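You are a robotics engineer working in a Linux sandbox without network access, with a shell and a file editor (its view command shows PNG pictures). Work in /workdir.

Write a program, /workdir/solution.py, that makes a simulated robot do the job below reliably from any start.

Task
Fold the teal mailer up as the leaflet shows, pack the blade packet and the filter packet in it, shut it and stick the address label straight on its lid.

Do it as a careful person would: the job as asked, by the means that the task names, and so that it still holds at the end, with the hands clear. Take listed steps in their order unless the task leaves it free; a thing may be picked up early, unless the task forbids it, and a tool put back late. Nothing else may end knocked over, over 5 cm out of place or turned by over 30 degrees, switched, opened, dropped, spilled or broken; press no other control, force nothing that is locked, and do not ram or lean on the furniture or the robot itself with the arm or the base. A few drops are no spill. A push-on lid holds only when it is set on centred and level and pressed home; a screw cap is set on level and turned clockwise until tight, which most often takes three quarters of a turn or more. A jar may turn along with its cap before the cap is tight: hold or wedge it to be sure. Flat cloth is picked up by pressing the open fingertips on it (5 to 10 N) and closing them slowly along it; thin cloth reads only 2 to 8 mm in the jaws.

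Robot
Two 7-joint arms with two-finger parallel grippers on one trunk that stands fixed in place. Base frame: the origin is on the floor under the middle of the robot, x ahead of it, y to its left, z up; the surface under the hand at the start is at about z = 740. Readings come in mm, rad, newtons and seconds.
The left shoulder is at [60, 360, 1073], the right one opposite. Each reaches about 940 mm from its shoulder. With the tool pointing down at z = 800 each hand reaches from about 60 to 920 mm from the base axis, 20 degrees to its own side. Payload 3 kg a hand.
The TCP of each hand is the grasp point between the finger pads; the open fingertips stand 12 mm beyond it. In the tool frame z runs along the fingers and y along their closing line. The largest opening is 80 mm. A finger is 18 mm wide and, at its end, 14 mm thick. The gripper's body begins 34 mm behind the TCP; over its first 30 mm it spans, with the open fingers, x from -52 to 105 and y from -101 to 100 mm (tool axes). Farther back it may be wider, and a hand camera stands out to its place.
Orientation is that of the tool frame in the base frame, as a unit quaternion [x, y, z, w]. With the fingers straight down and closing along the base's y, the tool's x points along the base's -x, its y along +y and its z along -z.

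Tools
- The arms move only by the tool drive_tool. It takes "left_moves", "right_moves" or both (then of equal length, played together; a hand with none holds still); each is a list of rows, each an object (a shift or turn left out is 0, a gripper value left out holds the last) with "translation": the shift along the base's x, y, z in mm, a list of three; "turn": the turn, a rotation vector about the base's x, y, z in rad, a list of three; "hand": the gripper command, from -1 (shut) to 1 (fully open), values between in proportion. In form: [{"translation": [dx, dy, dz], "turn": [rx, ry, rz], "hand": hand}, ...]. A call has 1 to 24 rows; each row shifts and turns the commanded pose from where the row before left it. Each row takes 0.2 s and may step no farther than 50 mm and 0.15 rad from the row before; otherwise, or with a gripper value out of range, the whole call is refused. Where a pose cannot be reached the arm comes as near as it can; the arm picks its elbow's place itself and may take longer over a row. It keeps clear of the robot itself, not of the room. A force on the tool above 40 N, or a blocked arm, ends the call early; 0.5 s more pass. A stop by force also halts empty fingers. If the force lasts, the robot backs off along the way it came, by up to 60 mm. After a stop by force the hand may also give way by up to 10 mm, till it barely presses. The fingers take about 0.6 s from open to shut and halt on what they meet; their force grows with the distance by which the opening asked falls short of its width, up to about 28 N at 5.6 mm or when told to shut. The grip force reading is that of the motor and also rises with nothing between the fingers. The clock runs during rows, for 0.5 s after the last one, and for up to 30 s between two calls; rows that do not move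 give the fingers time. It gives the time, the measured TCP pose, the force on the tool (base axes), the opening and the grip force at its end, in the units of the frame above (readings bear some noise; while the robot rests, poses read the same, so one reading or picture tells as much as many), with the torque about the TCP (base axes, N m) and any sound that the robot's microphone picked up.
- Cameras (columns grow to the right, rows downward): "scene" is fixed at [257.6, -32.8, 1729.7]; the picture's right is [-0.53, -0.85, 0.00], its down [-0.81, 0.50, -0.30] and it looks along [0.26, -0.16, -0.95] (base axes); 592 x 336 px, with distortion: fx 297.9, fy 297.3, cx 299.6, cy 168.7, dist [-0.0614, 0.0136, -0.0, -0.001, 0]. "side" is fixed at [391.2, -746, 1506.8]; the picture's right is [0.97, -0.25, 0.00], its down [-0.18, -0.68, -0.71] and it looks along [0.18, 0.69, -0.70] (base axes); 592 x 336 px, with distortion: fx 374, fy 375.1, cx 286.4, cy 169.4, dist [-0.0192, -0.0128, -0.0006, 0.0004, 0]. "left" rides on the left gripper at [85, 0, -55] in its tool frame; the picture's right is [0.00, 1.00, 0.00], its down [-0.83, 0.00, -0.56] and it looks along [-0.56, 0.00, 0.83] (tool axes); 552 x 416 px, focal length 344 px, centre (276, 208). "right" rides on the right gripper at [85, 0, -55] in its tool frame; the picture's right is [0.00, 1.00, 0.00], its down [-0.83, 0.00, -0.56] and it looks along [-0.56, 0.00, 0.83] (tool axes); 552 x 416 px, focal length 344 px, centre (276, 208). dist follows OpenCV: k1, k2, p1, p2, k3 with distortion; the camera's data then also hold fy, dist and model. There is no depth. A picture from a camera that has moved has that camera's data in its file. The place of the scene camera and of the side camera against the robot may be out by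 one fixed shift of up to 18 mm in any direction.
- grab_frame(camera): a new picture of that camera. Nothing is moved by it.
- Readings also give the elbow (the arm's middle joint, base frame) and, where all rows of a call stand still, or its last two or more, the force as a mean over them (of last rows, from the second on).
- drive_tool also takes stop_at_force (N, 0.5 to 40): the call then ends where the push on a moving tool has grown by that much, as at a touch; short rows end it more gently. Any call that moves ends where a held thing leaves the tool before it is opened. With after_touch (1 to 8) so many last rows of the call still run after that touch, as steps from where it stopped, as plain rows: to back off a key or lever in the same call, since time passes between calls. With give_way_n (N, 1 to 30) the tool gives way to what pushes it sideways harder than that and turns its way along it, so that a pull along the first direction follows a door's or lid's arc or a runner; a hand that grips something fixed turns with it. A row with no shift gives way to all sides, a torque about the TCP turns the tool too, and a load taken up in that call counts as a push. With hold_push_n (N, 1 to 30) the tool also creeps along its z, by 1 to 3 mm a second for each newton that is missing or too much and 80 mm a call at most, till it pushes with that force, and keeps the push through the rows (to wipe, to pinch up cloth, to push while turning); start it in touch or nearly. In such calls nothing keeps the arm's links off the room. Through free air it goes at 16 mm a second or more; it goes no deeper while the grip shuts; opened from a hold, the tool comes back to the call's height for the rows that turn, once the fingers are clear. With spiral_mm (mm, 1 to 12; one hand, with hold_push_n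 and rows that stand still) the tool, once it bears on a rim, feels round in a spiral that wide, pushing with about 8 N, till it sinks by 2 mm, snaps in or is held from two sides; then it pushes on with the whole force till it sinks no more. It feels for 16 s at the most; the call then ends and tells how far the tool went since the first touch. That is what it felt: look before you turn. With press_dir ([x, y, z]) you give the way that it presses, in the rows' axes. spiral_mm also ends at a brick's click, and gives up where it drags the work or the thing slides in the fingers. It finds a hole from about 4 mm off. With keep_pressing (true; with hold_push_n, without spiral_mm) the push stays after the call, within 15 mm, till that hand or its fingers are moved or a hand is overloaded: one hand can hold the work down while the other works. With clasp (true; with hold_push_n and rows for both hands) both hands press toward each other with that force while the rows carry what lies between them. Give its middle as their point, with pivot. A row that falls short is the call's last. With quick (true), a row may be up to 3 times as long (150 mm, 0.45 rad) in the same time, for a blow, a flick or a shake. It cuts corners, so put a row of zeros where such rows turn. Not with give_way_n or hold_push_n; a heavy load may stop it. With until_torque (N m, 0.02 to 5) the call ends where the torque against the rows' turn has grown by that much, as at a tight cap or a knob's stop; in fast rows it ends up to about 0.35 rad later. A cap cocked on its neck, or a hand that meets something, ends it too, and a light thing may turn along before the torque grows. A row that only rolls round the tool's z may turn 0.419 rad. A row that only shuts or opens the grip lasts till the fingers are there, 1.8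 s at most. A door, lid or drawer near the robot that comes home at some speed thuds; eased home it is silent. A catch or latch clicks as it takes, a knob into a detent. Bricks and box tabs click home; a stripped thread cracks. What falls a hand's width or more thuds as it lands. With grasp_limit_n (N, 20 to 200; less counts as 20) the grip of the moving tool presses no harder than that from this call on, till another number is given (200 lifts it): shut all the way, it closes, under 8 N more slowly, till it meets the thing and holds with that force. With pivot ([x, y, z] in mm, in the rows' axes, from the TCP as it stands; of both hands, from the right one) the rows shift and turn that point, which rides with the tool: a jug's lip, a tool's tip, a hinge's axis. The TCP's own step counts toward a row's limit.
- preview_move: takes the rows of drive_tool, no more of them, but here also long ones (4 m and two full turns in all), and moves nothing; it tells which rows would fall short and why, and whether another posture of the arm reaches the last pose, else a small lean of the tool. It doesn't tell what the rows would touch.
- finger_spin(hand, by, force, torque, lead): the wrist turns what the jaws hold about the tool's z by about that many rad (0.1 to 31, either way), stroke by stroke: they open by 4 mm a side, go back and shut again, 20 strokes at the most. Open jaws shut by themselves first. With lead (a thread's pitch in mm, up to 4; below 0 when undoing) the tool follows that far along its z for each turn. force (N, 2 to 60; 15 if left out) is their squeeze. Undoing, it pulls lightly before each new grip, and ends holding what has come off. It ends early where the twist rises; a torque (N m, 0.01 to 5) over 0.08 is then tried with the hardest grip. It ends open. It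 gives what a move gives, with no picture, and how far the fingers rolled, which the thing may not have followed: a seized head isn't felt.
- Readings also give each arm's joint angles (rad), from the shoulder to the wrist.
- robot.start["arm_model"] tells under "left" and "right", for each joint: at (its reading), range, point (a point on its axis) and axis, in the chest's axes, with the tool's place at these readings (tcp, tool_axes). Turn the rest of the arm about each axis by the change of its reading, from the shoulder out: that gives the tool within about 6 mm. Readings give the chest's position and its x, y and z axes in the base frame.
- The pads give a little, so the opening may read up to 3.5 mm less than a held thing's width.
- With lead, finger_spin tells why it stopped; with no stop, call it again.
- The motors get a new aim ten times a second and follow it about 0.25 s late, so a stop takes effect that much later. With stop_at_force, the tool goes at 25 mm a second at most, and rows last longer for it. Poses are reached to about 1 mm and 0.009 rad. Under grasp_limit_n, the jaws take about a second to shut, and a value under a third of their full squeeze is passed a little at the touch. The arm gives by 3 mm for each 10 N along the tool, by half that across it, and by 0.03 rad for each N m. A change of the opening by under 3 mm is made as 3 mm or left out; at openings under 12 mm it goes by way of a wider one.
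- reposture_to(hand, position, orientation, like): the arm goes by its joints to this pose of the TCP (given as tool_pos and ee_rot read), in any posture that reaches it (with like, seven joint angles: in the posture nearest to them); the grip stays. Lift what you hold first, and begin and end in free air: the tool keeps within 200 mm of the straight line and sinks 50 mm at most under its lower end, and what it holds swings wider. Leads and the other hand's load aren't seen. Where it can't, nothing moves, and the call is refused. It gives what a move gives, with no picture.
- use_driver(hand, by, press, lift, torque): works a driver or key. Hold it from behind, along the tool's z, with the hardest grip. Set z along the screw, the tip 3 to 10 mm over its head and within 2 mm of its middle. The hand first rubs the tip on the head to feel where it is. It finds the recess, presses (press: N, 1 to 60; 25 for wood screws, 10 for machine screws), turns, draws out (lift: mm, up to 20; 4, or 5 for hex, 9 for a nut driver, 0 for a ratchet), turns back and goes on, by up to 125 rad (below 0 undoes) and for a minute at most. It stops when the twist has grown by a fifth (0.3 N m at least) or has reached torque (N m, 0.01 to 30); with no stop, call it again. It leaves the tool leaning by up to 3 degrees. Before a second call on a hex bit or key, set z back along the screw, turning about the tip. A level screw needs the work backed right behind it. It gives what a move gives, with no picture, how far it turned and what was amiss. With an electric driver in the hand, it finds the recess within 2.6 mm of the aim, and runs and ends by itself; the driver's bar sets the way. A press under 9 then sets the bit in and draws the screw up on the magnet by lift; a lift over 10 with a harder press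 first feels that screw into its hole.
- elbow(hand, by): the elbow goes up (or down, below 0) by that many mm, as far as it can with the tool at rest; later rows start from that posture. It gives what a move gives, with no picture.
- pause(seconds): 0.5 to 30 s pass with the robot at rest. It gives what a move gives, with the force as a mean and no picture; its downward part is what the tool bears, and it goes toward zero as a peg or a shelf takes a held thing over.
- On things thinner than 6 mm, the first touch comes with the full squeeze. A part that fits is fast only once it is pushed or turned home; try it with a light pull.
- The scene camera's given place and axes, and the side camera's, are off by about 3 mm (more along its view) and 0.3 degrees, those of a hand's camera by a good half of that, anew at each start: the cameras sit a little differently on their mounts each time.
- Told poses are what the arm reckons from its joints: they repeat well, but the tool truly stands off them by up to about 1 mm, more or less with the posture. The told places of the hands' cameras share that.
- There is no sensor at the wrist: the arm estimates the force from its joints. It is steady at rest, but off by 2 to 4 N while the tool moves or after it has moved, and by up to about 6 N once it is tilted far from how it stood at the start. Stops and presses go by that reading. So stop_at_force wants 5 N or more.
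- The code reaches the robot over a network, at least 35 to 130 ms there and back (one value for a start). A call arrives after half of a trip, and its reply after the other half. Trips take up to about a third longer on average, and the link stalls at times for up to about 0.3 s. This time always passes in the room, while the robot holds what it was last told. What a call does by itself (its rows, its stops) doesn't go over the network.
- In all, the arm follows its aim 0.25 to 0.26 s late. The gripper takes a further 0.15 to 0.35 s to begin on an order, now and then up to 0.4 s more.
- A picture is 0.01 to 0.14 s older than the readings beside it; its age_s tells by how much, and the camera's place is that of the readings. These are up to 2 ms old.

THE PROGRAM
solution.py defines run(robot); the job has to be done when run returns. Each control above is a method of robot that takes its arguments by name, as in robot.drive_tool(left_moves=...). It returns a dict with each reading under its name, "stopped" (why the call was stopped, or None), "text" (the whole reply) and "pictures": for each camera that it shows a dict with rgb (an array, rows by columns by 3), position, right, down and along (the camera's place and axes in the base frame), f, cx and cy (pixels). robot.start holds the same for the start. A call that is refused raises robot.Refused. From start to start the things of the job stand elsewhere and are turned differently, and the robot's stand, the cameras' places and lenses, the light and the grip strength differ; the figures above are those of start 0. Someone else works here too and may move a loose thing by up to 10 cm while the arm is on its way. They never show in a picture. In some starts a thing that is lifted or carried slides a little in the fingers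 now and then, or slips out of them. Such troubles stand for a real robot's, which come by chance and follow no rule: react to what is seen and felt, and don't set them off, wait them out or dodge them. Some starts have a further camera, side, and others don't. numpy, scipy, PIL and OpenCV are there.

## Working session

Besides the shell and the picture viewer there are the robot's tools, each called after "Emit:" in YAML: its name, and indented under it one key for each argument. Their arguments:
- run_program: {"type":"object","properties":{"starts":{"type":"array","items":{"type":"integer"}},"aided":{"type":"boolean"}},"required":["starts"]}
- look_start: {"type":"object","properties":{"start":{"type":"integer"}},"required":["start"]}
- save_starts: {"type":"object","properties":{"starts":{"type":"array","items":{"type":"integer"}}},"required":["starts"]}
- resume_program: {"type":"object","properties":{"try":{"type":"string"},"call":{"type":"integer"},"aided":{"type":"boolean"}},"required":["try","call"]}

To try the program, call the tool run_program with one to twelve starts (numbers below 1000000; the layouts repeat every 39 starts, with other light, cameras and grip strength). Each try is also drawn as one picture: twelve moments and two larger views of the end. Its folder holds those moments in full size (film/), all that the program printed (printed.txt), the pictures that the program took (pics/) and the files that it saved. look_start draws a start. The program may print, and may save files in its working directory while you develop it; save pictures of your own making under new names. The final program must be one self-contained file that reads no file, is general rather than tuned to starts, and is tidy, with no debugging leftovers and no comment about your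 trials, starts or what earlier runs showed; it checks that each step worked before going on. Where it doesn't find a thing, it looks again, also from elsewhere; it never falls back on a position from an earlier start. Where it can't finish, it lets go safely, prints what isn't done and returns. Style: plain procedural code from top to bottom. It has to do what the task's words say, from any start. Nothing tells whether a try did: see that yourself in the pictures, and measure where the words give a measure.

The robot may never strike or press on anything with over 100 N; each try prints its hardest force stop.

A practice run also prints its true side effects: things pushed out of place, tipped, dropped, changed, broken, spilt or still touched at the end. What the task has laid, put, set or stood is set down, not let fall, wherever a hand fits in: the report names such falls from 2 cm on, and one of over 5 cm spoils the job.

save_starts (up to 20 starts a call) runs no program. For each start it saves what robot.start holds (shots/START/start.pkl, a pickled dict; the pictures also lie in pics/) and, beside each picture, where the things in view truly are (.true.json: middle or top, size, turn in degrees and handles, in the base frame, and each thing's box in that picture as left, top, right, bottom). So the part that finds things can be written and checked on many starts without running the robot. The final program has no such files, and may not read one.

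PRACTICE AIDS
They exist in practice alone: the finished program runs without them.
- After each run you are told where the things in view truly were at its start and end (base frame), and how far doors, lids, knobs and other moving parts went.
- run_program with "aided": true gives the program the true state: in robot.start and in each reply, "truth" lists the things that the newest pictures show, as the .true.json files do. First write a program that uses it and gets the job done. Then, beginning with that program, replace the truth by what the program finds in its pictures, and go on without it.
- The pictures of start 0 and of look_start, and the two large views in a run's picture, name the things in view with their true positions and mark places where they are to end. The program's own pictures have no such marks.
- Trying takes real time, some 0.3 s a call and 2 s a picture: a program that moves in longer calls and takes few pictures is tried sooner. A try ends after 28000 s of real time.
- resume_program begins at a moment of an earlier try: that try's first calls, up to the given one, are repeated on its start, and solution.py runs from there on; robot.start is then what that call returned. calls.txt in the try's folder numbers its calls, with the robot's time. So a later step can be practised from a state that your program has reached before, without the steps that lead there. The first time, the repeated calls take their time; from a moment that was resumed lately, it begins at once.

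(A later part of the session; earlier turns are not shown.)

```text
truly, at the start (base frame, mm): teal mailer middle [581.0, -101.0, 741.0], turned 68.0 degrees; blade packet middle [570.0, 259.0, 748.0], turned -81.0 degrees; teal mailer inside top [577.0, -100.0, 743.0], turned 68.0 degrees; filter packet middle [756.0, 263.0, 748.0], turned -16.0 degrees; address label middle [611.0, -366.0, 815.0], turned -86.0 degrees; label feeder middle [656.0, -362.0, 777.0], turned -86.0 degrees; teal mailer left front ear middle [616.0, -232.0, 741.0], turned to -0.0 degrees (shut 90.0, open 0.0); teal mailer left inner wall middle [513.0, -269.0, 741.0], turned to 0.0 degrees (shut 90.0, open 0.0); teal mailer left wall top middle [525.0, -240.0, 741.0], turned to 0.0 degrees (shut 90.0, open 0.0); teal mailer left outer wall middle [537.0, -210.0, 741.0], turned to -0.0 degrees (shut 90.0, open 0.0); teal mailer right lid wing middle [465.0, 52.0, 741.0], turned to 0.0 degrees (shut 90.0, open 0.0); red charging lead middle [553.0, 405.0, 743.0]; teal mailer front wall middle [658.0, -132.0, 741.0], turned to 0.0 degrees (shut 90.0, open 0.0); teal mailer right back ear middle [546.0, 30.0, 741.0], turned to 0.0 degrees (shut 90.0, open 0.0); teal mailer right inner wall middle [650.0, 67.0, 741.0], turned to 0.0 degrees (shut 90.0, open 0.0); teal mailer left back ear middle [465.0, -171.0, 741.0], turned to 0.0 degrees (shut 90.0, open 0.0)
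truly, at the end (base frame, mm): teal mailer middle [603.0, -126.0, 742.0], turned 60.0 degrees; blade packet middle [490.0, 251.0, 748.0], turned 0.0 degrees; teal mailer inside top [599.0, -124.0, 743.0], turned 60.0 degrees; filter packet middle [706.0, 252.0, 748.0], turned 0.0 degrees; address label middle [611.0, -366.0, 815.0], turned -86.0 degrees; label feeder middle [656.0, -362.0, 777.0], turned -86.0 degrees; teal mailer left inner wall middle [513.0, -284.0, 742.0], turned to -0.1 degrees (shut 90.0, open 0.0); teal mailer left wall top middle [528.0, -256.0, 742.0], turned to -0.0 degrees (shut 90.0, open 0.0); teal mailer left front ear middle [620.0, -261.0, 742.0], turned to 0.0 degrees (shut 90.0, open 0.0); teal mailer right lid wing middle [508.0, 41.0, 742.0], turned to 0.0 degrees (shut 90.0, open 0.0); teal mailer left outer wall middle [544.0, -228.0, 742.0], turned to 0.0 degrees (shut 90.0, open 0.0); teal mailer right back ear middle [586.0, 9.0, 742.0], turned to 0.9 degrees (shut 90.0, open 0.0); teal mailer right inner wall middle [693.0, 32.0, 742.0], turned to 0.8 degrees (shut 90.0, open 0.0); teal mailer left back ear middle [478.0, -180.0, 742.0], turned to 0.1 degrees (shut 90.0, open 0.0); teal mailer right wall top middle [677.0, 4.0, 742.0], turned to 0.9 degrees (shut 90.0, open 0.0); teal mailer right outer wall middle [661.0, -24.0, 742.0], turned to 0.0 degrees (shut 90.0, open 0.0)
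truly, parts that move: teal mailer left front ear turns from 90 (shut) to 0 (open) degrees: -0 at the start, -0 to 0.1 on the way, 0 at the end; teal mailer left inner wall turns from 90 (shut) to 0 (open) degrees: 0 at the start, -0.1 to 0.1 on the way, -0.1 at the end; teal mailer left wall top turns from 90 (shut) to 0 (open) degrees: 0 at the start, 0 to 0 on the way, -0 at the end; teal mailer left outer wall turns from 90 (shut) to 0 (open) degrees: -0 at the start, -0.1 to 0.3 on the way, 0 at the end; teal mailer right lid wing turns from 90 (shut) to 0 (open) degrees: 0 at the start, 0 to 0.2 on the way, 0 at the end; teal mailer front wall turns from 90 (shut) to 0 (open) degrees: 0 at the start, 0 to 0 on the way, 0 at the end; teal mailer right back ear turns from 90 (shut) to 0 (open) degrees: 0 at the start, 0 to 1 on the way, 0.9 at the end; teal mailer right inner wall turns from 90 (shut) to 0 (open) degrees: 0 at the start, 0 to 0.8 on the way, 0.8 at the end
11 17s edge 415 [ 582. -100.   68.] e(0 1 0) mount [ 0.6 -0.8] [-0.8  0.6]
48 72s run (582 -101 68)    
53 78s bring_over_e (582 -100 68)    
   ! 57 push_flat/skim:1036 stopped in row 1 (right hand): the force on the tool passed  
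Trouble with folding the tuck: stopped in row 1 (right hand): the force on the tool passed its limit at 40 N (the readings are from after the stop); the commanded pose is now the measured one
66 97s ensure (582 -100 68)    
71 105s bring_over_e (582 -100 68)    
   ! 76 bring/push_flat:1066 stopped in row 3 (right hand): the force on the tool passed  
Trouble with folding the tuck: stopped in row 3 (right hand): the force on the tool passed its limit at 40 N (the readings are from after the stop); the commanded pose is now the measured one
85 125s ensure (582 -101 68)    
90 132s bring_over_e (582 -100 68)    
   ! 95 bring/push_flat:1066 stopped in row 3 (right hand): the force on the tool passed  
Trouble with folding the tuck: stopped in row 3 (right hand): the force on the tool passed its limit at 40 N (the readings are from after the stop); the commanded pose is now the measured one
105 155s ensure (583 -106 66)    
110 162s bring_over_e (583 -106 65)    
   ! 114 push_flat/skim:1036 stopped in row 1 (right hand): the force on the tool passed  
Trouble with folding the tuck: stopped in row 1 (right hand): the force on the tool passed its limit at 40 N (the readings are from after the stop); the commanded pose is now the measured one
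124 183s ensure (590 -113 64)    
129 190s bring_over_e (590 -113 64)  m0.72  
   ! 133 push_flat/skim:1036 stopped in row 1 (right hand): the force on the tool passed  
Trouble with folding the tuck: stopped in row 1 (right hand): the force on the tool passed its limit at 40 N (the readings are from after the stop); the commanded pose is now the measured one
143 212s ensure (597 -121 62)    
148 219s bring_over_e (598 -121 62)    
   ! 150 push_flat/skim:1030 stopped in row 6 (right hand): the force on the tool passed  
Trouble with folding the tuck: stopped in row 6 (right hand): the force on the tool passed its limit at 40 N (the readings are from after the stop); the commanded pose is now the measured one
160 237s ensure (603 -125 60)    
Stopped (gave up on folding the tuck). Not done: folding the mailer, packing it, shutting it, labelling it.

start 163: the program ran to its end; ended at 246 s after 164 calls; force stops 2, the hardest at 40 N; side effects: none; picture: runs/062_start163/film.png
truly, at the start (base frame, mm): teal mailer middle [492.0, -180.0, 741.0], turned -78.0 degrees; blade packet middle [698.0, 198.0, 748.0], turned 137.0 degrees; teal mailer inside top [496.0, -179.0, 743.0], turned -78.0 degrees; filter packet middle [653.0, 85.0, 748.0], turned -33.0 degrees; address label middle [589.0, -449.0, 815.0], turned -64.0 degrees; teal mailer right front ear middle [435.0, -303.0, 741.0], turned to -0.0 degrees (shut 90.0, open 0.0); teal mailer right outer wall middle [516.0, -295.0, 741.0], turned to -0.0 degrees (shut 90.0, open 0.0); teal mailer right wall top middle [523.0, -326.0, 741.0], turned to 0.0 degrees (shut 90.0, open 0.0); teal mailer right inner wall middle [530.0, -358.0, 741.0], turned to 0.0 degrees (shut 90.0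, open 0.0); teal mailer front wall middle [411.0, -197.0, 741.0], turned to 0.0 degrees (shut 90.0, open 0.0); yellow charging plug middle [624.0, 281.0, 746.0], turned -90.0 degrees; teal mailer right back ear middle [595.0, -269.0, 741.0], turned to 0.0 degrees (shut 90.0, open 0.0); label feeder middle [630.0, -429.0, 777.0], turned -64.0 degrees; teal mailer left lid wing middle [634.0, -50.0, 741.0], turned to 0.0 degrees (shut 90.0, open 0.0); yellow charging plug middle [624.0, 329.0, 746.0], turned -90.0 degrees; teal mailer back wall middle [574.0, -163.0, 741.0], turned to -0.0 degrees (shut 90.0, open 0.0)
truly, at the end (base frame, mm): teal mailer middle [492.0, -180.0, 741.0], turned -78.0 degrees; blade packet middle [698.0, 198.0, 748.0], turned 137.0 degrees; teal mailer inside top [496.0, -179.0, 743.0], turned -78.0 degrees; filter packet middle [653.0, 85.0, 748.0], turned -33.0 degrees; address label middle [589.0, -449.0, 815.0], turned -64.0 degrees; label feeder middle [630.0, -429.0, 777.0], turned -64.0 degrees; teal mailer right inner wall middle [530.0, -358.0, 741.0], turned to 0.0 degrees (shut 90.0, open 0.0); teal mailer right wall top middle [523.0, -326.0, 741.0], turned to 0.0 degrees (shut 90.0, open 0.0); teal mailer right outer wall middle [516.0, -295.0, 741.0], turned to -0.0 degrees (shut 90.0, open 0.0); yellow charging plug middle [624.0, 281.0, 746.0], turned -90.0 degrees; yellow charging plug middle [624.0, 329.0, 746.0], turned -90.0 degrees; red charging lead middle [503.0, 305.0, 743.0]; teal mailer right front ear middle [435.0, -303.0, 741.0], turned to -0.0 degrees (shut 90.0, open 0.0); teal mailer right back ear middle [595.0, -269.0, 741.0], turned to 0.0 degrees (shut 90.0, open 0.0); yellow charging plug middle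 [624.0, 389.0, 746.0], turned -90.0 degrees; red charging lead middle [503.0, 413.0, 743.0]
truly, parts that move: teal mailer right front ear turns from 90 (shut) to 0 (open) degrees: -0 at the start, -0 to -0 on the way, -0 at the end; teal mailer right outer wall turns from 90 (shut) to 0 (open) degrees: -0 at the start, -0 to -0 on the way, -0 at the end; teal mailer right wall top turns from 90 (shut) to 0 (open) degrees: 0 at the start, 0 to 0 on the way, 0 at the end; teal mailer right inner wall turns from 90 (shut) to 0 (open) degrees: 0 at the start, 0 to 0 on the way, 0 at the end; teal mailer front wall turns from 90 (shut) to 0 (open) degrees: 0 at the start, 0 to 0 on the way, 0 at the end; teal mailer right back ear turns from 90 (shut) to 0 (open) degrees: 0 at the start, 0 to 0 on the way, 0 at the end; teal mailer left lid wing turns from 90 (shut) to 0 (open) degrees: 0 at the start, 0 to 0 on the way, 0 at the end; teal mailer back wall turns from 90 (shut) to 0 (open) degrees: -0 at the start, -0 to -0 on the way, -0 at the end
 not to be seen
40 67s blade [698. 203. -43.] e(0 5 -0) m0.95
45 76s blade [743. 251.   1.] e(45 53 44) m0.56
48 81s blade unseen m0.52
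50 82s blade [698. 198. -43.] e(0 0 -0) m0.99
55 89s blade [743. 252.   1.] e(45 54 44) m0.57
58 94s blade [698. 199. -43.] e(-0 1 -0) m0.99
Trouble with making room by the blade packet: the blade packet does not lie still
66 103s ensure (491 -180 -78)    
66 103s blade [699. 205. -48.] e(1 7 -5) m0.57
71 110s blade [743. 252.   1.] e(45 54 44) m0.58
74 116s blade unseen m0.22
   ! 75 come_over/travel:1383 stopped in row 4 (left hand): the force on the tool passed i 
Trouble with making room by the blade packet: stopped in row 4 (left hand): the force on the tool passed its limit at 40 N (the readings are from after the stop); the commanded pose is now the measured one
83 127s ensure (491 -180 -78)    
83 127s blade [698. 205. -46.] e(0 7 -3) m0.63
88 135s blade [743. 252.   0.] e(45 54 43) m0.61
91 141s blade unseen m0.22
93 143s blade [698. 199. -43.] e(0 1 0) m1.00
98 151s blade [742. 252.   1.] e(44 54 44) m0.58
101 155s blade [697. 196. -43.] e(-1 -2 -0) m0.90
Trouble with making room by the blade packet: the blade packet does not lie still
109 163s ensure (491 -180 -78)    
109 163s blade unseen m0.55
Trying from elsewhere: the blade packet is not to be seen
112 170s blade [698. 203. -43.] e(0 5 -0) m0.97
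117 179s blade [743. 251.   1.] e(45 53 44) m0.56
120 183s blade [697. 196. -43.] e(-1 -2 -0) m0.91
125 189s blade [743. 251.   1.] e(45 53 44) m0.56
128 194s blade [697. 199. -43.] e(-1 1 -0) m0.98
Trouble with making room by the blade packet: the blade packet does not lie still
136 202s ensure (491 -180 -78)    
136 202s blade [698. 204. -48.] e(0 6 -5) m0.56
141 211s blade [743. 251.   1.] e(45 53 44) m0.56
144 216s blade [697. 196. -43.] e(-1 -2 -0) m0.88
149 222s blade [743. 252.   1.] e(45 54 44) m0.55
152 227s blade unseen m0.52
   ! 153 come_over/travel:1383 stopped in row 4 (left hand): the force on the tool passed i 
Trouble with making room by the blade packet: stopped in row 4 (left hand): the force on the tool passed its limit at 40 N (the readings are from after the stop); the commanded pose is now the measured one
161 238s ensure (491 -180 -78)    
161 238s blade unseen m0.53
Trying from elsewhere: the blade packet is not to be seen
164 246s blade [697. 203. -43.] e(-1 5 0) m0.89
Stopped (gave up on making room by the blade packet). Not done: folding the mailer, packing it, shutting it, labelling it.

start 164: the program ran to its end; ended at 265 s after 180 calls; force stops 7, the hardest at 40 N; side effects: none; picture: runs/062_start164/film.png
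truly, at the start (base frame, mm): teal mailer middle [485.0, -171.0, 741.0], turned -96.0 degrees; blade packet middle [533.0, 150.0, 748.0], turned -168.0 degrees; teal mailer inside top [489.0, -172.0, 743.0], turned -96.0 degrees; filter packet middle [662.0, 106.0, 748.0], turned 40.0 degrees; address label middle [546.0, -448.0, 815.0], turned -92.0 degrees; yellow charging plug middle [624.0, 281.0, 746.0], turned -90.0 degrees; teal mailer left inner wall middle [503.0, 10.0, 741.0], turned to 0.0 degrees (shut 90.0, open 0.0); teal mailer right outer wall middle [474.0, -288.0, 741.0], turned to -0.0 degrees (shut 90.0, open 0.0); teal mailer right wall top middle [470.0, -320.0, 741.0], turned to 0.0 degrees (shut 90.0, open 0.0); teal mailer right front ear middle [393.0, -271.0, 741.0], turned to -0.0 degrees (shut 90.0, open 0.0); teal mailer right inner wall middle [467.0, -352.0, 741.0], turned to 0.0 degrees (shut 90.0, open 0.0); teal mailer left wall top middle [500.0, -22.0, 741.0], turned to 0.0 degrees (shut 90.0, open 0.0); teal mailer left back ear middle [577.0, -71.0, 741.0], turned to 0.0 degrees (shut 90.0, open 0.0); teal mailer left lid wing middle [659.0, -90.0, 741.0], turned to 0.0 degrees (shut 90.0, open 0.0); yellow charging plug middle [624.0, 329.0, 746.0], turned -90.0 degrees; teal mailer right back ear middle [556.0, -287.0, 741.0], turned to 0.0 degrees (shut 90.0, open 0.0)
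truly, at the end (base frame, mm): teal mailer middle [439.0, -118.0, 742.0], turned -94.0 degrees; blade packet middle [438.0, 201.0, 748.0], turned 180.0 degrees; teal mailer inside top [443.0, -118.0, 743.0], turned -94.0 degrees; filter packet middle [654.0, 203.0, 748.0], turned 0.0 degrees; address label middle [546.0, -448.0, 815.0], turned -92.0 degrees; label feeder middle [592.0, -450.0, 777.0], turned -92.0 degrees; teal mailer left inner wall middle [451.0, 64.0, 744.0], turned to 1.2 degrees (shut 90.0, open 0.0); teal mailer right inner wall middle [427.0, -299.0, 742.0], turned to -0.2 degrees (shut 90.0, open 0.0); teal mailer left wall top middle [449.0, 32.0, 742.0], turned to 1.2 degrees (shut 90.0, open 0.0); teal mailer right wall top middle [429.0, -267.0, 742.0], turned to -0.1 degrees (shut 90.0, open 0.0); teal mailer left outer wall middle [446.0, 0.0, 742.0], turned to 0.6 degrees (shut 90.0, open 0.0); teal mailer right back ear middle [513.0, -231.0, 742.0], turned to 0.2 degrees (shut 90.0, open 0.0); teal mailer right outer wall middle [431.0, -235.0, 742.0], turned to 0.1 degrees (shut 90.0, open 0.0); teal mailer left back ear middle [527.0, -15.0, 742.0], turned to 1.3 degrees (shut 90.0, open 0.0); teal mailer left front ear middle [364.0, -4.0, 742.0], turned to 1.2 degrees (shut 90.0, open 0.0); teal mailer right lid wing middle [597.0, -226.0, 742.0], turned to 1.0 degrees (shut 90.0, open 0.0)
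truly, parts that move: teal mailer left inner wall turns from 90 (shut) to 0 (open) degrees: 0 at the start, 0 to 1.3 on the way, 1.2 at the end; teal mailer right outer wall turns from 90 (shut) to 0 (open) degrees: -0 at the start, -0 to 0.8 on the way, 0.1 at the end; teal mailer right wall top turns from 90 (shut) to 0 (open) degrees: 0 at the start, -0.2 to 0 on the way, -0.1 at the end; teal mailer right front ear turns from 90 (shut) to 0 (open) degrees: -0 at the start, -0 to 0.1 on the way, 0.1 at the end; teal mailer right inner wall turns from 90 (shut) to 0 (open) degrees: 0 at the start, -0.2 to 0 on the way, -0.2 at the end; teal mailer left wall top turns from 90 (shut) to 0 (open) degrees: 0 at the start, 0 to 2.7 on the way, 1.2 at the end; teal mailer left back ear turns from 90 (shut) to 0 (open) degrees: 0 at the start, 0 to 1.4 on the way, 1.3 at the end; teal mailer left lid wing turns from 90 (shut) to 0 (open) degrees: 0 at the start, -1.2 to 1.1 on the way, 0.1 at the end
    
   ! 76 bring/push_flat:1069 stopped in row 3 (right hand): the force on the tool passed  
Trouble with folding the front: stopped in row 3 (right hand): the force on the tool passed its limit at 40 N (the readings are from after the stop); the commanded pose is now the measured one
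85 125s ensure (477 -120 -91)    
90 132s bring_over_e (478 -121 -91)    
   ! 96 bring/push_flat:1069 stopped in row 3 (right hand): the force on the tool passed  
Trouble with folding the front: stopped in row 3 (right hand): the force on the tool passed its limit at 40 N (the readings are from after the stop); the commanded pose is now the measured one
   ! 97 withdraw/grip:305 stopped in row 1 (right hand): the force on the tool passed  
While backing off: stopped in row 1 (right hand): the force on the tool passed its limit at 40 N (the readings are from after the stop); the commanded pose is now the measured one
103 150s ensure (467 -117 -90)    
108 157s bring_over_e (468 -118 -90)    
   ! 113 bring/push_flat:1066 stopped in row 3 (left hand): the force on the tool passed i 
Trouble with folding the front: stopped in row 3 (left hand): the force on the tool passed its limit at 40 N (the readings are from after the stop); the commanded pose is now the measured one
122 177s ensure (467 -117 -90)    
127 184s bring_over_e (468 -118 -90)    
   ! 132 bring/push_flat:1066 stopped in row 3 (left hand): the force on the tool passed i 
Trouble with folding the front: stopped in row 3 (left hand): the force on the tool passed its limit at 40 N (the readings are from after the stop); the commanded pose is now the measured one
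142 205s ensure (450 -111 -95)    
147 212s bring_over_e (451 -112 -95)    
   ! 152 bring/push_flat:1066 stopped in row 3 (right hand): the force on the tool passed  
Trouble with folding the front: stopped in row 3 (right hand): the force on the tool passed its limit at 40 N (the readings are from after the stop); the commanded pose is now the measured one
162 238s ensure (438 -118 -93)    
167 245s bring_over_e (438 -119 -93)    
   ! 171 push_flat/skim:1036 stopped in row 1 (right hand): the force on the tool passed  
Trouble with folding the front: stopped in row 1 (right hand): the force on the tool passed its limit at 40 N (the readings are from after the stop); the commanded pose is now the measured one
180 265s ensure (437 -118 -94)    
Stopped (gave up on folding the front). Not done: folding the mailer, packing it, shutting it, labelling it.

start 166: the program ran to its end; ended at 289 s after 176 calls; force stops 9, the hardest at 42 N; side effects: none; picture: runs/062_start166/film.png
truly, at the start (base frame, mm): teal mailer middle [449.0, -66.0, 741.0], turned -93.0 degrees; blade packet middle [567.0, 185.0, 748.0], turned -153.0 degrees; teal mailer inside top [453.0, -67.0, 743.0], turned -93.0 degrees; filter packet middle [721.0, 119.0, 748.0], turned -110.0 degrees; address label middle [644.0, -365.0, 815.0], turned -69.0 degrees; yellow charging plug middle [624.0, 331.0, 746.0], turned -90.0 degrees; yellow charging plug middle [624.0, 379.0, 746.0], turned -90.0 degrees; label feeder middle [687.0, -349.0, 777.0], turned -69.0 degrees; teal mailer right lid wing middle [609.0, -172.0, 741.0], turned to 0.0 degrees (shut 90.0, open 0.0); teal mailer right back ear middle [525.0, -179.0, 741.0], turned to 0.0 degrees (shut 90.0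, open 0.0); red charging lead middle [503.0, 355.0, 743.0]; yellow charging plug middle [624.0, 439.0, 746.0], turned -90.0 degrees; teal mailer right inner wall middle [440.0, -248.0, 741.0], turned to 0.0 degrees (shut 90.0, open 0.0); teal mailer right wall top middle [441.0, -216.0, 741.0], turned to 0.0 degrees (shut 90.0, open 0.0); teal mailer right outer wall middle [443.0, -184.0, 741.0], turned to -0.0 degrees (shut 90.0, open 0.0); teal mailer lid middle [613.0, -74.0, 741.0], turned to -0.0 degrees (shut 90.0, open 0.0)
truly, at the end (base frame, mm): teal mailer middle [403.0, -29.0, 742.0], turned -79.0 degrees; blade packet middle [439.0, 243.0, 748.0], turned 180.0 degrees; teal mailer inside top [407.0, -28.0, 743.0], turned -79.0 degrees; filter packet middle [656.0, 244.0, 748.0], turned -180.0 degrees; address label middle [644.0, -365.0, 815.0], turned -69.0 degrees; teal mailer right inner wall middle [438.0, -207.0, 742.0], turned to 0.7 degrees (shut 90.0, open 0.0); teal mailer right wall top middle [432.0, -176.0, 742.0], turned to 0.6 degrees (shut 90.0, open 0.0); teal mailer left inner wall middle [369.0, 149.0, 744.0], turned to 1.0 degrees (shut 90.0, open 0.0); teal mailer right outer wall middle [426.0, -145.0, 742.0], turned to 0.0 degrees (shut 90.0, open 0.0); teal mailer left back ear middle [463.0, 93.0, 742.0], turned to 1.2 degrees (shut 90.0, open 0.0); teal mailer left wall top middle [375.0, 118.0, 742.0], turned to 1.1 degrees (shut 90.0, open 0.0); red charging lead middle [503.0, 355.0, 743.0]; teal mailer right back ear middle [504.0, -120.0, 742.0], turned to -0.0 degrees (shut 90.0, open 0.0); teal mailer right front ear middle [344.0, -151.0, 742.0], turned to 0.9 degrees (shut 90.0, open 0.0); teal mailer left lid wing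 middle [547.0, 99.0, 742.0], turned to -0.0 degrees (shut 90.0, open 0.0); teal mailer left outer wall middle [381.0, 86.0, 742.0], turned to 0.5 degrees (shut 90.0, open 0.0)
truly, parts that move: teal mailer right lid wing turns from 90 (shut) to 0 (open) degrees: 0 at the start, -0.5 to 1.3 on the way, 1.3 at the end; teal mailer right back ear turns from 90 (shut) to 0 (open) degrees: 0 at the start, -0.1 to 0.1 on the way, -0 at the end; teal mailer right inner wall turns from 90 (shut) to 0 (open) degrees: 0 at the start, 0 to 1.8 on the way, 0.7 at the end; teal mailer right wall top turns from 90 (shut) to 0 (open) degrees: 0 at the start, 0 to 1.8 on the way, 0.6 at the end; teal mailer right outer wall turns from 90 (shut) to 0 (open) degrees: -0 at the start, -0 to 1.5 on the way, 0 at the end; teal mailer lid turns from 90 (shut) to 0 (open) degrees: -0 at the start, -0.4 to 0.2 on the way, 0.2 at the end; teal mailer back wall turns from 90 (shut) to 0 (open) degrees: -0 at the start, -0.3 to -0 on the way, -0.2 at the end; teal mailer left inner wall turns from 90 (shut) to 0 (open) degrees: 0 at the start, 0 to 1 on the way, 1 at the end
(437 -67 -92)  m0.72  
   ! 77 bring/push_flat:1069 stopped in row 2 (right hand): the force on the tool passed  
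Trouble with folding the front: stopped in row 2 (right hand): the force on the tool passed its limit at 40 N (the readings are from after the stop); the commanded pose is now the measured one
   ! 78 withdraw/grip:305 stopped in row 2 (right hand): the force on the tool passed  
While backing off: stopped in row 2 (right hand): the force on the tool passed its limit at 42 N (the readings are from after the stop); the commanded pose is now the measured one
84 140s ensure (437 -78 -87)    
89 147s bring_over_e (438 -79 -87)    
101 165s bring (426 -22 -84)    
106 172s bring_over_e (428 -21 -84)  m0.74  
   ! 110 push_flat/skim:1036 stopped in row 1 (left hand): the force on the tool passed i 
Trouble with folding the front: stopped in row 1 (left hand): the force on the tool passed its limit at 40 N (the readings are from after the stop); the commanded pose is now the measured one
120 195s ensure (424 -24 -83)    
125 202s bring_over_e (425 -24 -83)  m0.74  
   ! 130 bring/push_flat:1066 stopped in row 3 (left hand): the force on the tool passed i 
Trouble with folding the front: stopped in row 3 (left hand): the force on the tool passed its limit at 40 N (the readings are from after the stop); the commanded pose is now the measured one
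140 230s ensure (410 -15 -85)    
145 239s bring_over_e (411 -15 -85)    
   ! 150 bring/push_flat:1066 stopped in row 3 (right hand): the force on the tool passed  
Trouble with folding the front: stopped in row 3 (right hand): the force on the tool passed its limit at 40 N (the readings are from after the stop); the commanded pose is now the measured one
   ! 151 withdraw/grip:305 stopped in row 1 (right hand): the force on the tool passed  
While backing off: stopped in row 1 (right hand): the force on the tool passed its limit at 40 N (the readings are from after the stop); the commanded pose is now the measured one
157 258s ensure (413 -23 -81)    
162 266s bring_over_e (414 -23 -81)    
   ! 166 push_flat/skim:1036 stopped in row 1 (right hand): the force on the tool passed  
Trouble with folding the front: stopped in row 1 (right hand): the force on the tool passed its limit at 40 N (the readings are from after the stop); the commanded pose is now the measured one
176 288s ensure (402 -28 -79)    
Stopped (gave up on folding the front). Not done: folding the mailer, packing it, shutting it, labelling it.

start 167: the program ran to its end; ended at 294 s after 197 calls; force stops 6, the hardest at 40 N; side effects: none; picture: runs/062_start167/film.png
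truly, at the start (base frame, mm): teal mailer middle [649.0, -23.0, 741.0], turned 115.0 degrees; blade packet middle [574.0, 231.0, 748.0], turned -33.0 degrees; teal mailer inside top [645.0, -25.0, 743.0], turned 115.0 degrees; filter packet middle [721.0, 278.0, 748.0], turned 99.0 degrees; address label middle [681.0, -314.0, 815.0], turned -114.0 degrees; teal mailer left lid wing middle [541.0, -182.0, 741.0], turned to 0.0 degrees (shut 90.0, open 0.0); teal mailer left back ear middle [621.0, -156.0, 741.0], turned to 0.0 degrees (shut 90.0, open 0.0); teal mailer lid middle [500.0, -93.0, 741.0], turned to -0.0 degrees (shut 90.0, open 0.0); teal mailer back wall middle [574.0, -59.0, 741.0], turned to -0.0 degrees (shut 90.0, open 0.0); teal mailer left outer wall middle [699.0, -130.0, 741.0], turned to -0.0 degrees (shut 90.0, open 0.0); teal mailer tuck flap middle [430.0, -126.0, 741.0], turned to -0.0 degrees (shut 90.0, open 0.0); teal mailer left wall top middle [713.0, -159.0, 741.0], turned to 0.0 degrees (shut 90.0, open 0.0); teal mailer left inner wall middle [726.0, -188.0, 741.0], turned to 0.0 degrees (shut 90.0, open 0.0); label feeder middle [723.0, -332.0, 777.0], turned -114.0 degrees; teal mailer right lid wing middle [458.0, -4.0, 741.0], turned to 0.0 degrees (shut 90.0, open 0.0); teal mailer right back ear middle [529.0, 40.0, 741.0], turned to 0.0 degrees (shut 90.0, open 0.0)
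truly, at the end (base frame, mm): teal mailer middle [681.0, 91.0, 742.0], turned 133.0 degrees; blade packet middle [536.0, 286.0, 748.0], turned 12.0 degrees; teal mailer inside top [678.0, 88.0, 743.0], turned 133.0 degrees; filter packet middle [755.0, 272.0, 748.0], turned -180.0 degrees; address label middle [681.0, -314.0, 815.0], turned -114.0 degrees; teal mailer right inner wall middle [556.0, 223.0, 744.0], turned to 1.1 degrees (shut 90.0, open 0.0); teal mailer right wall top middle [578.0, 200.0, 742.0], turned to 1.1 degrees (shut 90.0, open 0.0); teal mailer right front ear middle [666.0, 226.0, 742.0], turned to 1.3 degrees (shut 90.0, open 0.0); teal mailer right outer wall middle [601.0, 176.0, 742.0], turned to 0.6 degrees (shut 90.0, open 0.0); teal mailer left lid wing middle [629.0, -94.0, 742.0], turned to 1.0 degrees (shut 90.0, open 0.0); label feeder middle [723.0, -332.0, 777.0], turned -114.0 degrees; red charging lead middle [603.0, 405.0, 743.0]; yellow charging plug middle [724.0, 381.0, 746.0], turned -90.0 degrees; teal mailer tuck flap middle [505.0, -76.0, 742.0], turned to 0.0 degrees (shut 90.0, open 0.0); teal mailer right back ear middle [547.0, 114.0, 742.0], turned to 0.8 degrees (shut 90.0, open 0.0); teal mailer lid middle [562.0, -22.0, 742.0], turned to 0.0 degrees (shut 90.0, open 0.0)
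truly, parts that move: teal mailer left lid wing turns from 90 (shut) to 0 (open) degrees: 0 at the start, 0 to 1.2 on the way, 1 at the end; teal mailer left back ear turns from 90 (shut) to 0 (open) degrees: 0 at the start, 0 to 0.3 on the way, 0.3 at the end; teal mailer lid turns from 90 (shut) to 0 (open) degrees: -0 at the start, -0.4 to -0 on the way, 0 at the end; teal mailer back wall turns from 90 (shut) to 0 (open) degrees: -0 at the start, -0 to 0.3 on the way, 0.1 at the end; teal mailer left outer wall turns from 90 (shut) to 0 (open) degrees: -0 at the start, -0.1 to 0.1 on the way, -0 at the end; teal mailer tuck flap turns from 90 (shut) to 0 (open) degrees: -0 at the start, -0 to -0 on the way, 0 at the end; teal mailer left wall top turns from 90 (shut) to 0 (open) degrees: 0 at the start, -0.1 to 0 on the way, -0 at the end; teal mailer left inner wall turns from 90 (shut) to 0 (open) degrees: 0 at the start, 0 to 0 on the way, 0 at the end
making room by the blade packet: the packet is not in the fingers
26 41s ensure (649 -24 115)    
26 41s blade [643. 279. -33.] e(4 5 0) m0.60
63 94s run (649 -24 115)    
68 100s bring_over_e (649 -24 115)  m0.73  
80 117s bring (633 27 112)    
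85 124s bring_over_e (632 28 112)    
   ! 90 bring/push_flat:1066 stopped in row 2 (left hand): the force on the tool passed i 
Trouble with folding the tuck: stopped in row 2 (left hand): the force on the tool passed its limit at 40 N (the readings are from after the stop); the commanded pose is now the measured one
100 145s ensure (651 47 119)    
105 151s bring_over_e (650 47 119)  m0.74  
   ! 110 bring/push_flat:1066 stopped in row 3 (left hand): the force on the tool passed i 
Trouble with folding the tuck: stopped in row 3 (left hand): the force on the tool passed its limit at 40 N (the readings are from after the stop); the commanded pose is now the measured one
120 178s ensure (669 70 127)    
125 185s bring_over_e (667 71 127)  m0.75  
   ! 130 bring/push_flat:1066 stopped in row 3 (right hand): the force on the tool passed  
Trouble with folding the tuck: stopped in row 3 (right hand): the force on the tool passed its limit at 40 N (the readings are from after the stop); the commanded pose is now the measured one
139 205s ensure (669 70 127)    
144 212s bring_over_e (668 71 127)  m0.73  
   ! 149 bring/push_flat:1066 stopped in row 3 (left hand): the force on the tool passed i 
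Trouble with folding the tuck: stopped in row 3 (left hand): the force on the tool passed its limit at 40 N (the readings are from after the stop); the commanded pose is now the measured one
158 233s ensure (669 70 127)    
163 240s bring_over_e (668 71 127)    
   ! 168 bring/push_flat:1066 stopped in row 3 (right hand): the force on the tool passed  
Trouble with folding the tuck: stopped in row 3 (right hand): the force on the tool passed its limit at 40 N (the readings are from after the stop); the commanded pose is now the measured one
177 261s ensure (669 70 127)    
182 268s bring_over_e (668 71 127)    
   ! 187 bring/push_flat:1066 stopped in row 3 (left hand): the force on the tool passed i 
Trouble with folding the tuck: stopped in row 3 (left hand): the force on the tool passed its limit at 40 N (the readings are from after the stop); the commanded pose is now the measured one
197 294s ensure (682 90 133)    
Stopped (gave up on folding the tuck). Not done: folding the mailer, packing it, shutting it, labelling it.

start 168: the program ran to its end; ended at 1021 s after 503 calls; force stops 0; side effects: none; picture: runs/062_start168/film.png
truly, at the start (base frame, mm): teal mailer middle [606.0, -31.0, 741.0], turned -87.0 degrees; blade packet middle [647.0, 283.0, 748.0], turned -179.0 degrees; teal mailer inside top [610.0, -31.0, 743.0], turned -87.0 degrees; filter packet middle [703.0, 160.0, 748.0], turned 64.0 degrees; address label middle [720.0, -355.0, 815.0], turned -81.0 degrees; teal mailer right front ear middle [530.0, -144.0, 741.0], turned to -0.0 degrees (shut 90.0, open 0.0); teal mailer right wall top middle [614.0, -181.0, 741.0], turned to 0.0 degrees (shut 90.0, open 0.0); teal mailer right inner wall middle [615.0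, -212.0, 741.0], turned to 0.0 degrees (shut 90.0, open 0.0); teal mailer right outer wall middle [612.0, -148.0, 741.0], turned to -0.0 degrees (shut 90.0, open 0.0); teal mailer front wall middle [523.0, -35.0, 741.0], turned to 0.0 degrees (shut 90.0, open 0.0); teal mailer right back ear middle [693.0, -135.0, 741.0], turned to 0.0 degrees (shut 90.0, open 0.0); teal mailer left inner wall middle [597.0, 150.0, 741.0], turned to 0.0 degrees (shut 90.0, open 0.0); red charging lead middle [603.0, 355.0, 743.0]; teal mailer left wall top middle [598.0, 119.0, 741.0], turned to 0.0 degrees (shut 90.0, open 0.0); yellow charging plug middle [724.0, 331.0, 746.0], turned -90.0 degrees; teal mailer back wall middle [689.0, -27.0, 741.0], turned to -0.0 degrees (shut 90.0, open 0.0)
truly, at the end (base frame, mm): teal mailer middle [537.0, -43.0, 741.0], turned 86.0 degrees; blade packet middle [508.0, -40.0, 751.0], turned 86.0 degrees; teal mailer inside top [533.0, -43.0, 743.0], turned 86.0 degrees; filter packet middle [550.0, -44.0, 751.0], turned -93.0 degrees; address label middle [537.0, -26.0, 799.0], turned -94.0 degrees; teal mailer left wall top middle [531.0, -129.0, 800.0], turned to 89.3 degrees (shut 90.0, open 0.0); teal mailer right wall top middle [542.0, 42.0, 800.0], turned to 89.1 degrees (shut 90.0, open 0.0); teal mailer left outer wall middle [531.0, -132.0, 771.0], turned to 89.5 degrees (shut 90.0, open 0.0); teal mailer left lid wing middle [531.0, -119.0, 776.0], turned to 93.4 degrees (shut 90.0, open 0.0); teal mailer right outer wall middle [543.0, 45.0, 771.0], turned to 89.5 degrees (shut 90.0, open 0.0); teal mailer left front ear middle [561.0, -131.0, 769.0], turned to 89.5 degrees (shut 90.0, open 0.0); teal mailer left inner wall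 middle [531.0, -125.0, 771.0], turned to 90.0 degrees (shut 90.0, open 0.0); teal mailer right lid wing middle [541.0, 33.0, 776.0], turned to 90.7 degrees (shut 90.0, open 0.0); teal mailer right inner wall middle [542.0, 38.0, 771.0], turned to 90.2 degrees (shut 90.0, open 0.0); teal mailer right back ear middle [513.0, 43.0, 769.0], turned to 89.5 degrees (shut 90.0, open 0.0); teal mailer left back ear middle [501.0, -126.0, 769.0], turned to 89.5 degrees (shut 90.0, open 0.0)
truly, parts that move: teal mailer right front ear turns from 90 (shut) to 0 (open) degrees: -0 at the start, -46.9 to 149.7 on the way, 89.5 at the end; teal mailer right wall top turns from 90 (shut) to 0 (open) degrees: 0 at the start, -0.4 to 99.2 on the way, 89.1 at the end; teal mailer right inner wall turns from 90 (shut) to 0 (open) degrees: 0 at the start, -0.3 to 109.4 on the way, 90.2 at the end; teal mailer right outer wall turns from 90 (shut) to 0 (open) degrees: -0 at the start, -2 to 90.5 on the way, 89.5 at the end; teal mailer front wall turns from 90 (shut) to 0 (open) degrees: 0 at the start, 0 to 151.5 on the way, 89.1 at the end; teal mailer right back ear turns from 90 (shut) to 0 (open) degrees: 0 at the start, -1.2 to 134.9 on the way, 89.5 at the end; teal mailer left inner wall turns from 90 (shut) to 0 (open) degrees: 0 at the start, 0 to 109.1 on the way, 90 at the end; teal mailer left wall top turns from 90 (shut) to 0 (open) degrees: 0 at the start, 0 to 98.9 on the way, 89.3 at the end
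11 18s edge 465 [605. -30. -87.] e(-1 1 -0) mount [ 0.4 -3.6] [0.8 0.7]
32 52s run (605 -30 -87)    
37 59s bring_over_e (606 -30 -87)    
50 79s bring (548 -24 -90)    
70 139s fold_at_edge (551 -24 -90)   fr=92 fe+=-25 fe-=-27 
86 180s bring (705 -23 90)    
105 239s fold_at_edge (707 -23 90)   tu=105 
128 298s fold_wing (712 -23 89)   w+=92 
151 356s fold_wing (717 -23 89)   w-=95 
176 422s fold_back_wa (613 -26 90)   ba=73 li=-78 
190 448s bring (550 -39 90)    
218 504s fold_ears (550 -39 90)   fe+=85 be+=78 
252 568s fold_side (551 -39 90)  m0.70 ba=88 o+=89 t+=90 i+=90 be+:78/90
280 629s fold_ears (552 -38 89)  m0.73 be+=90 fe-=85 be-=78 
313 688s fold_side (553 -37 89)  m0.72 o-=88 t-=90 i-=90 be-:78/90
327 714s bring (534 -41 90)  m0.72 be-=90 
352 757s pack (534 -41 90)    
352 757s blade [507. -45. -90.] e(1 -5 -0) m0.81
   ! 362 pack/travel:1383 stopped in row 5 (left hand): the held thing left the tool;  
Trouble with packing the filter packet: stopped in row 5 (left hand): the held thing left the tool; the commanded pose is now the measured one
369 780s ensure (534 -40 90)    
369 780s filter [738. 227. 190.] e(1 3 0) m1.00
389 812s pack (534 -40 90)    
389 812s filter [549. -35. -90.] e(1 7 0) m0.91
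424 893s shut_lid (535 -41 86)   li=85 tu=89 
Trying from elsewhere: reposture_to was refused: it found no way there; nothing moved
Trying from elsewhere: reposture_to was refused: it found no way there; nothing moved
Trying from elsewhere: reposture_to was refused: it found no way there; nothing moved
Trying from elsewhere: reposture_to was refused: it found no way there; nothing moved
444 930s held [-3.  0.  1.] m0.79
458 961s lay_label (535 -41 86)    
458 961s on lid e(-1 -2 2) m1.00
503 1020s dab_label (537 -42 86)    
The mailer is folded, packed, shut and labelled.

start 169: the program ran to its end; ended at 253 s after 166 calls; force stops 6, the hardest at 40 N; side effects: none; picture: runs/062_start169/film.png
truly, at the start (base frame, mm): teal mailer middle [591.0, -22.0, 741.0], turned -69.0 degrees; blade packet middle [840.0, 194.0, 748.0], turned 27.0 degrees; teal mailer inside top [595.0, -21.0, 743.0], turned -69.0 degrees; filter packet middle [635.0, 200.0, 748.0], turned -27.0 degrees; address label middle [772.0, -424.0, 815.0], turned -116.0 degrees; teal mailer right inner wall middle [656.0, -192.0, 741.0], turned to 0.0 degrees (shut 90.0, open 0.0); teal mailer left inner wall middle [526.0, 147.0, 741.0], turned to 0.0 degrees (shut 90.0, open 0.0); teal mailer right wall top middle [644.0, -162.0, 741.0], turned to 0.0 degrees (shut 90.0, open 0.0); teal mailer left wall top middle [537.0, 118.0, 741.0], turned to 0.0 degrees (shut 90.0, open 0.0); teal mailer right front ear middle [553.0, -153.0, 741.0], turned to -0.0 degrees (shut 90.0, open 0.0); teal mailer left outer wall middle [549.0, 87.0, 741.0], turned to -0.0 degrees (shut 90.0, open 0.0); teal mailer right outer wall middle [633.0, -132.0, 741.0], turned to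 -0.0 degrees (shut 90.0, open 0.0); red charging lead middle [603.0, 305.0, 743.0]; teal mailer left back ear middle [628.0, 108.0, 741.0], turned to 0.0 degrees (shut 90.0, open 0.0); label feeder middle [813.0, -444.0, 777.0], turned -116.0 degrees; teal mailer left front ear middle [476.0, 50.0, 741.0], turned to -0.0 degrees (shut 90.0, open 0.0)
truly, at the end (base frame, mm): teal mailer middle [575.0, -57.0, 742.0], turned -82.0 degrees; blade packet middle [743.0, 201.0, 748.0], turned -2.0 degrees; teal mailer inside top [579.0, -57.0, 743.0], turned -82.0 degrees; filter packet middle [612.0, 214.0, 748.0], turned -1.0 degrees; teal mailer right inner wall middle [602.0, -237.0, 743.0], turned to 0.0 degrees (shut 90.0, open 0.0); teal mailer right wall top middle [597.0, -206.0, 742.0], turned to 0.1 degrees (shut 90.0, open 0.0); teal mailer left inner wall middle [549.0, 122.0, 742.0], turned to -0.1 degrees (shut 90.0, open 0.0); red charging lead middle [603.0, 305.0, 743.0]; teal mailer right outer wall middle [592.0, -174.0, 742.0], turned to 0.7 degrees (shut 90.0, open 0.0); teal mailer left wall top middle [553.0, 91.0, 742.0], turned to -0.1 degrees (shut 90.0, open 0.0); teal mailer left back ear middle [640.0, 62.0, 742.0], turned to 0.2 degrees (shut 90.0, open 0.0); yellow charging plug middle [724.0, 281.0, 746.0], turned -90.0 degrees; teal mailer right front ear middle [510.0, -177.0, 742.0], turned to 0.2 degrees (shut 90.0, open 0.0); teal mailer left outer wall middle [558.0, 59.0, 742.0], turned to 0.1 degrees (shut 90.0, open 0.0); teal mailer right back ear middle [672.0, -153.0, 742.0], turned to 0.3 degrees (shut 90.0, open 0.0); yellow charging plug middle [724.0, 329.0, 746.0], turned -90.0 degrees
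truly, parts that move: teal mailer right inner wall turns from 90 (shut) to 0 (open) degrees: 0 at the start, 0 to 0 on the way, 0 at the end; teal mailer left inner wall turns from 90 (shut) to 0 (open) degrees: 0 at the start, -0.1 to 0 on the way, -0.1 at the end; teal mailer right wall top turns from 90 (shut) to 0 (open) degrees: 0 at the start, 0 to 0.1 on the way, 0.1 at the end; teal mailer left wall top turns from 90 (shut) to 0 (open) degrees: 0 at the start, -0.1 to 0 on the way, -0.1 at the end; teal mailer right front ear turns from 90 (shut) to 0 (open) degrees: -0 at the start, -0 to 0.2 on the way, 0.2 at the end; teal mailer left outer wall turns from 90 (shut) to 0 (open) degrees: -0 at the start, -0 to 0.1 on the way, 0.1 at the end; teal mailer right outer wall turns from 90 (shut) to 0 (open) degrees: -0 at the start, -0 to 0.7 on the way, 0.7 at the end; teal mailer left back ear turns from 90 (shut) to 0 (open) degrees: 0 at the start, 0 to 0.2 on the way, 0.2 at the end
11 18s edge 465 [590. -22. -69.] e(-1 1 -0) mount [-2.1 -0.4] [-1.7 -1.3]
48 79s run (590 -22 -69)    
53 86s bring_over_e (590 -21 -69)    
   ! 59 bring/push_flat:1069 stopped in row 3 (left hand): the force on the tool passed i 
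Trouble with folding the front: stopped in row 3 (left hand): the force on the tool passed its limit at 40 N (the readings are from after the stop); the commanded pose is now the measured one
68 107s ensure (587 -27 -69)    
73 115s bring_over_e (588 -27 -69)    
   ! 79 bring/push_flat:1069 stopped in row 4 (left hand): the force on the tool passed i 
Trouble with folding the front: stopped in row 4 (left hand): the force on the tool passed its limit at 40 N (the readings are from after the stop); the commanded pose is now the measured one
88 138s ensure (585 -41 -68)    
93 145s bring_over_e (585 -40 -68)    
   ! 99 bring/push_flat:1069 stopped in row 6 (left hand): the force on the tool passed i 
Trouble with folding the front: stopped in row 6 (left hand): the force on the tool passed its limit at 40 N (the readings are from after the stop); the commanded pose is now the measured one
108 167s ensure (582 -57 -71)    
113 174s bring_over_e (583 -56 -70)    
   ! 117 push_flat/skim:1036 stopped in row 1 (left hand): the force on the tool passed i 
Trouble with folding the front: stopped in row 1 (left hand): the force on the tool passed its limit at 40 N (the readings are from after the stop); the commanded pose is now the measured one
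126 194s ensure (582 -57 -71)    
131 201s bring_over_e (583 -56 -71)    
   ! 137 bring/push_flat:1069 stopped in row 5 (left hand): the force on the tool passed i 
Trouble with folding the front: stopped in row 5 (left hand): the force on the tool passed its limit at 40 N (the readings are from after the stop); the commanded pose is now the measured one
146 224s ensure (576 -56 -75)    
151 231s bring_over_e (577 -56 -75)    
   ! 157 bring/push_flat:1069 stopped in row 7 (left hand): the force on the tool passed i 
Trouble with folding the front: stopped in row 7 (left hand): the force on the tool passed its limit at 40 N (the readings are from after the stop); the commanded pose is now the measured one
166 253s ensure (574 -57 -82)    
Stopped (gave up on folding the front). Not done: folding the mailer, packing it, shutting it, labelling it.

start 171: the program ran to its end; ended at 200 s after 131 calls; force stops 8, the hardest at 40 N; side effects: none; picture: runs/062_start171/film.png
truly, at the start (base frame, mm): teal mailer middle [627.0, 99.0, 741.0], turned -114.0 degrees; blade packet middle [544.0, 296.0, 748.0], turned 119.0 degrees; teal mailer inside top [631.0, 97.0, 743.0], turned -114.0 degrees; filter packet middle [817.0, 286.0, 748.0], turned 141.0 degrees; address label middle [736.0, -312.0, 815.0], turned -100.0 degrees; teal mailer left front ear middle [596.0, 231.0, 741.0], turned to -0.0 degrees (shut 90.0, open 0.0); red charging lead middle [603.0, 455.0, 743.0]; teal mailer left wall top middle [688.0, 236.0, 741.0], turned to 0.0 degrees (shut 90.0, open 0.0); teal mailer left inner wall middle [701.0, 265.0, 741.0], turned to 0.0 degrees (shut 90.0, open 0.0); teal mailer front wall middle [552.0, 132.0, 741.0], turned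 to 0.0 degrees (shut 90.0, open 0.0); teal mailer left outer wall middle [675.0, 207.0, 741.0], turned to -0.0 degrees (shut 90.0, open 0.0); teal mailer right inner wall middle [554.0, -67.0, 741.0], turned to 0.0 degrees (shut 90.0, open 0.0); yellow charging plug middle [724.0, 431.0, 746.0], turned -90.0 degrees; teal mailer right wall top middle [567.0, -38.0, 741.0], turned to 0.0 degrees (shut 90.0, open 0.0); teal mailer right outer wall middle [580.0, -9.0, 741.0], turned to -0.0 degrees (shut 90.0, open 0.0); yellow charging plug middle [724.0, 479.0, 746.0], turned -90.0 degrees
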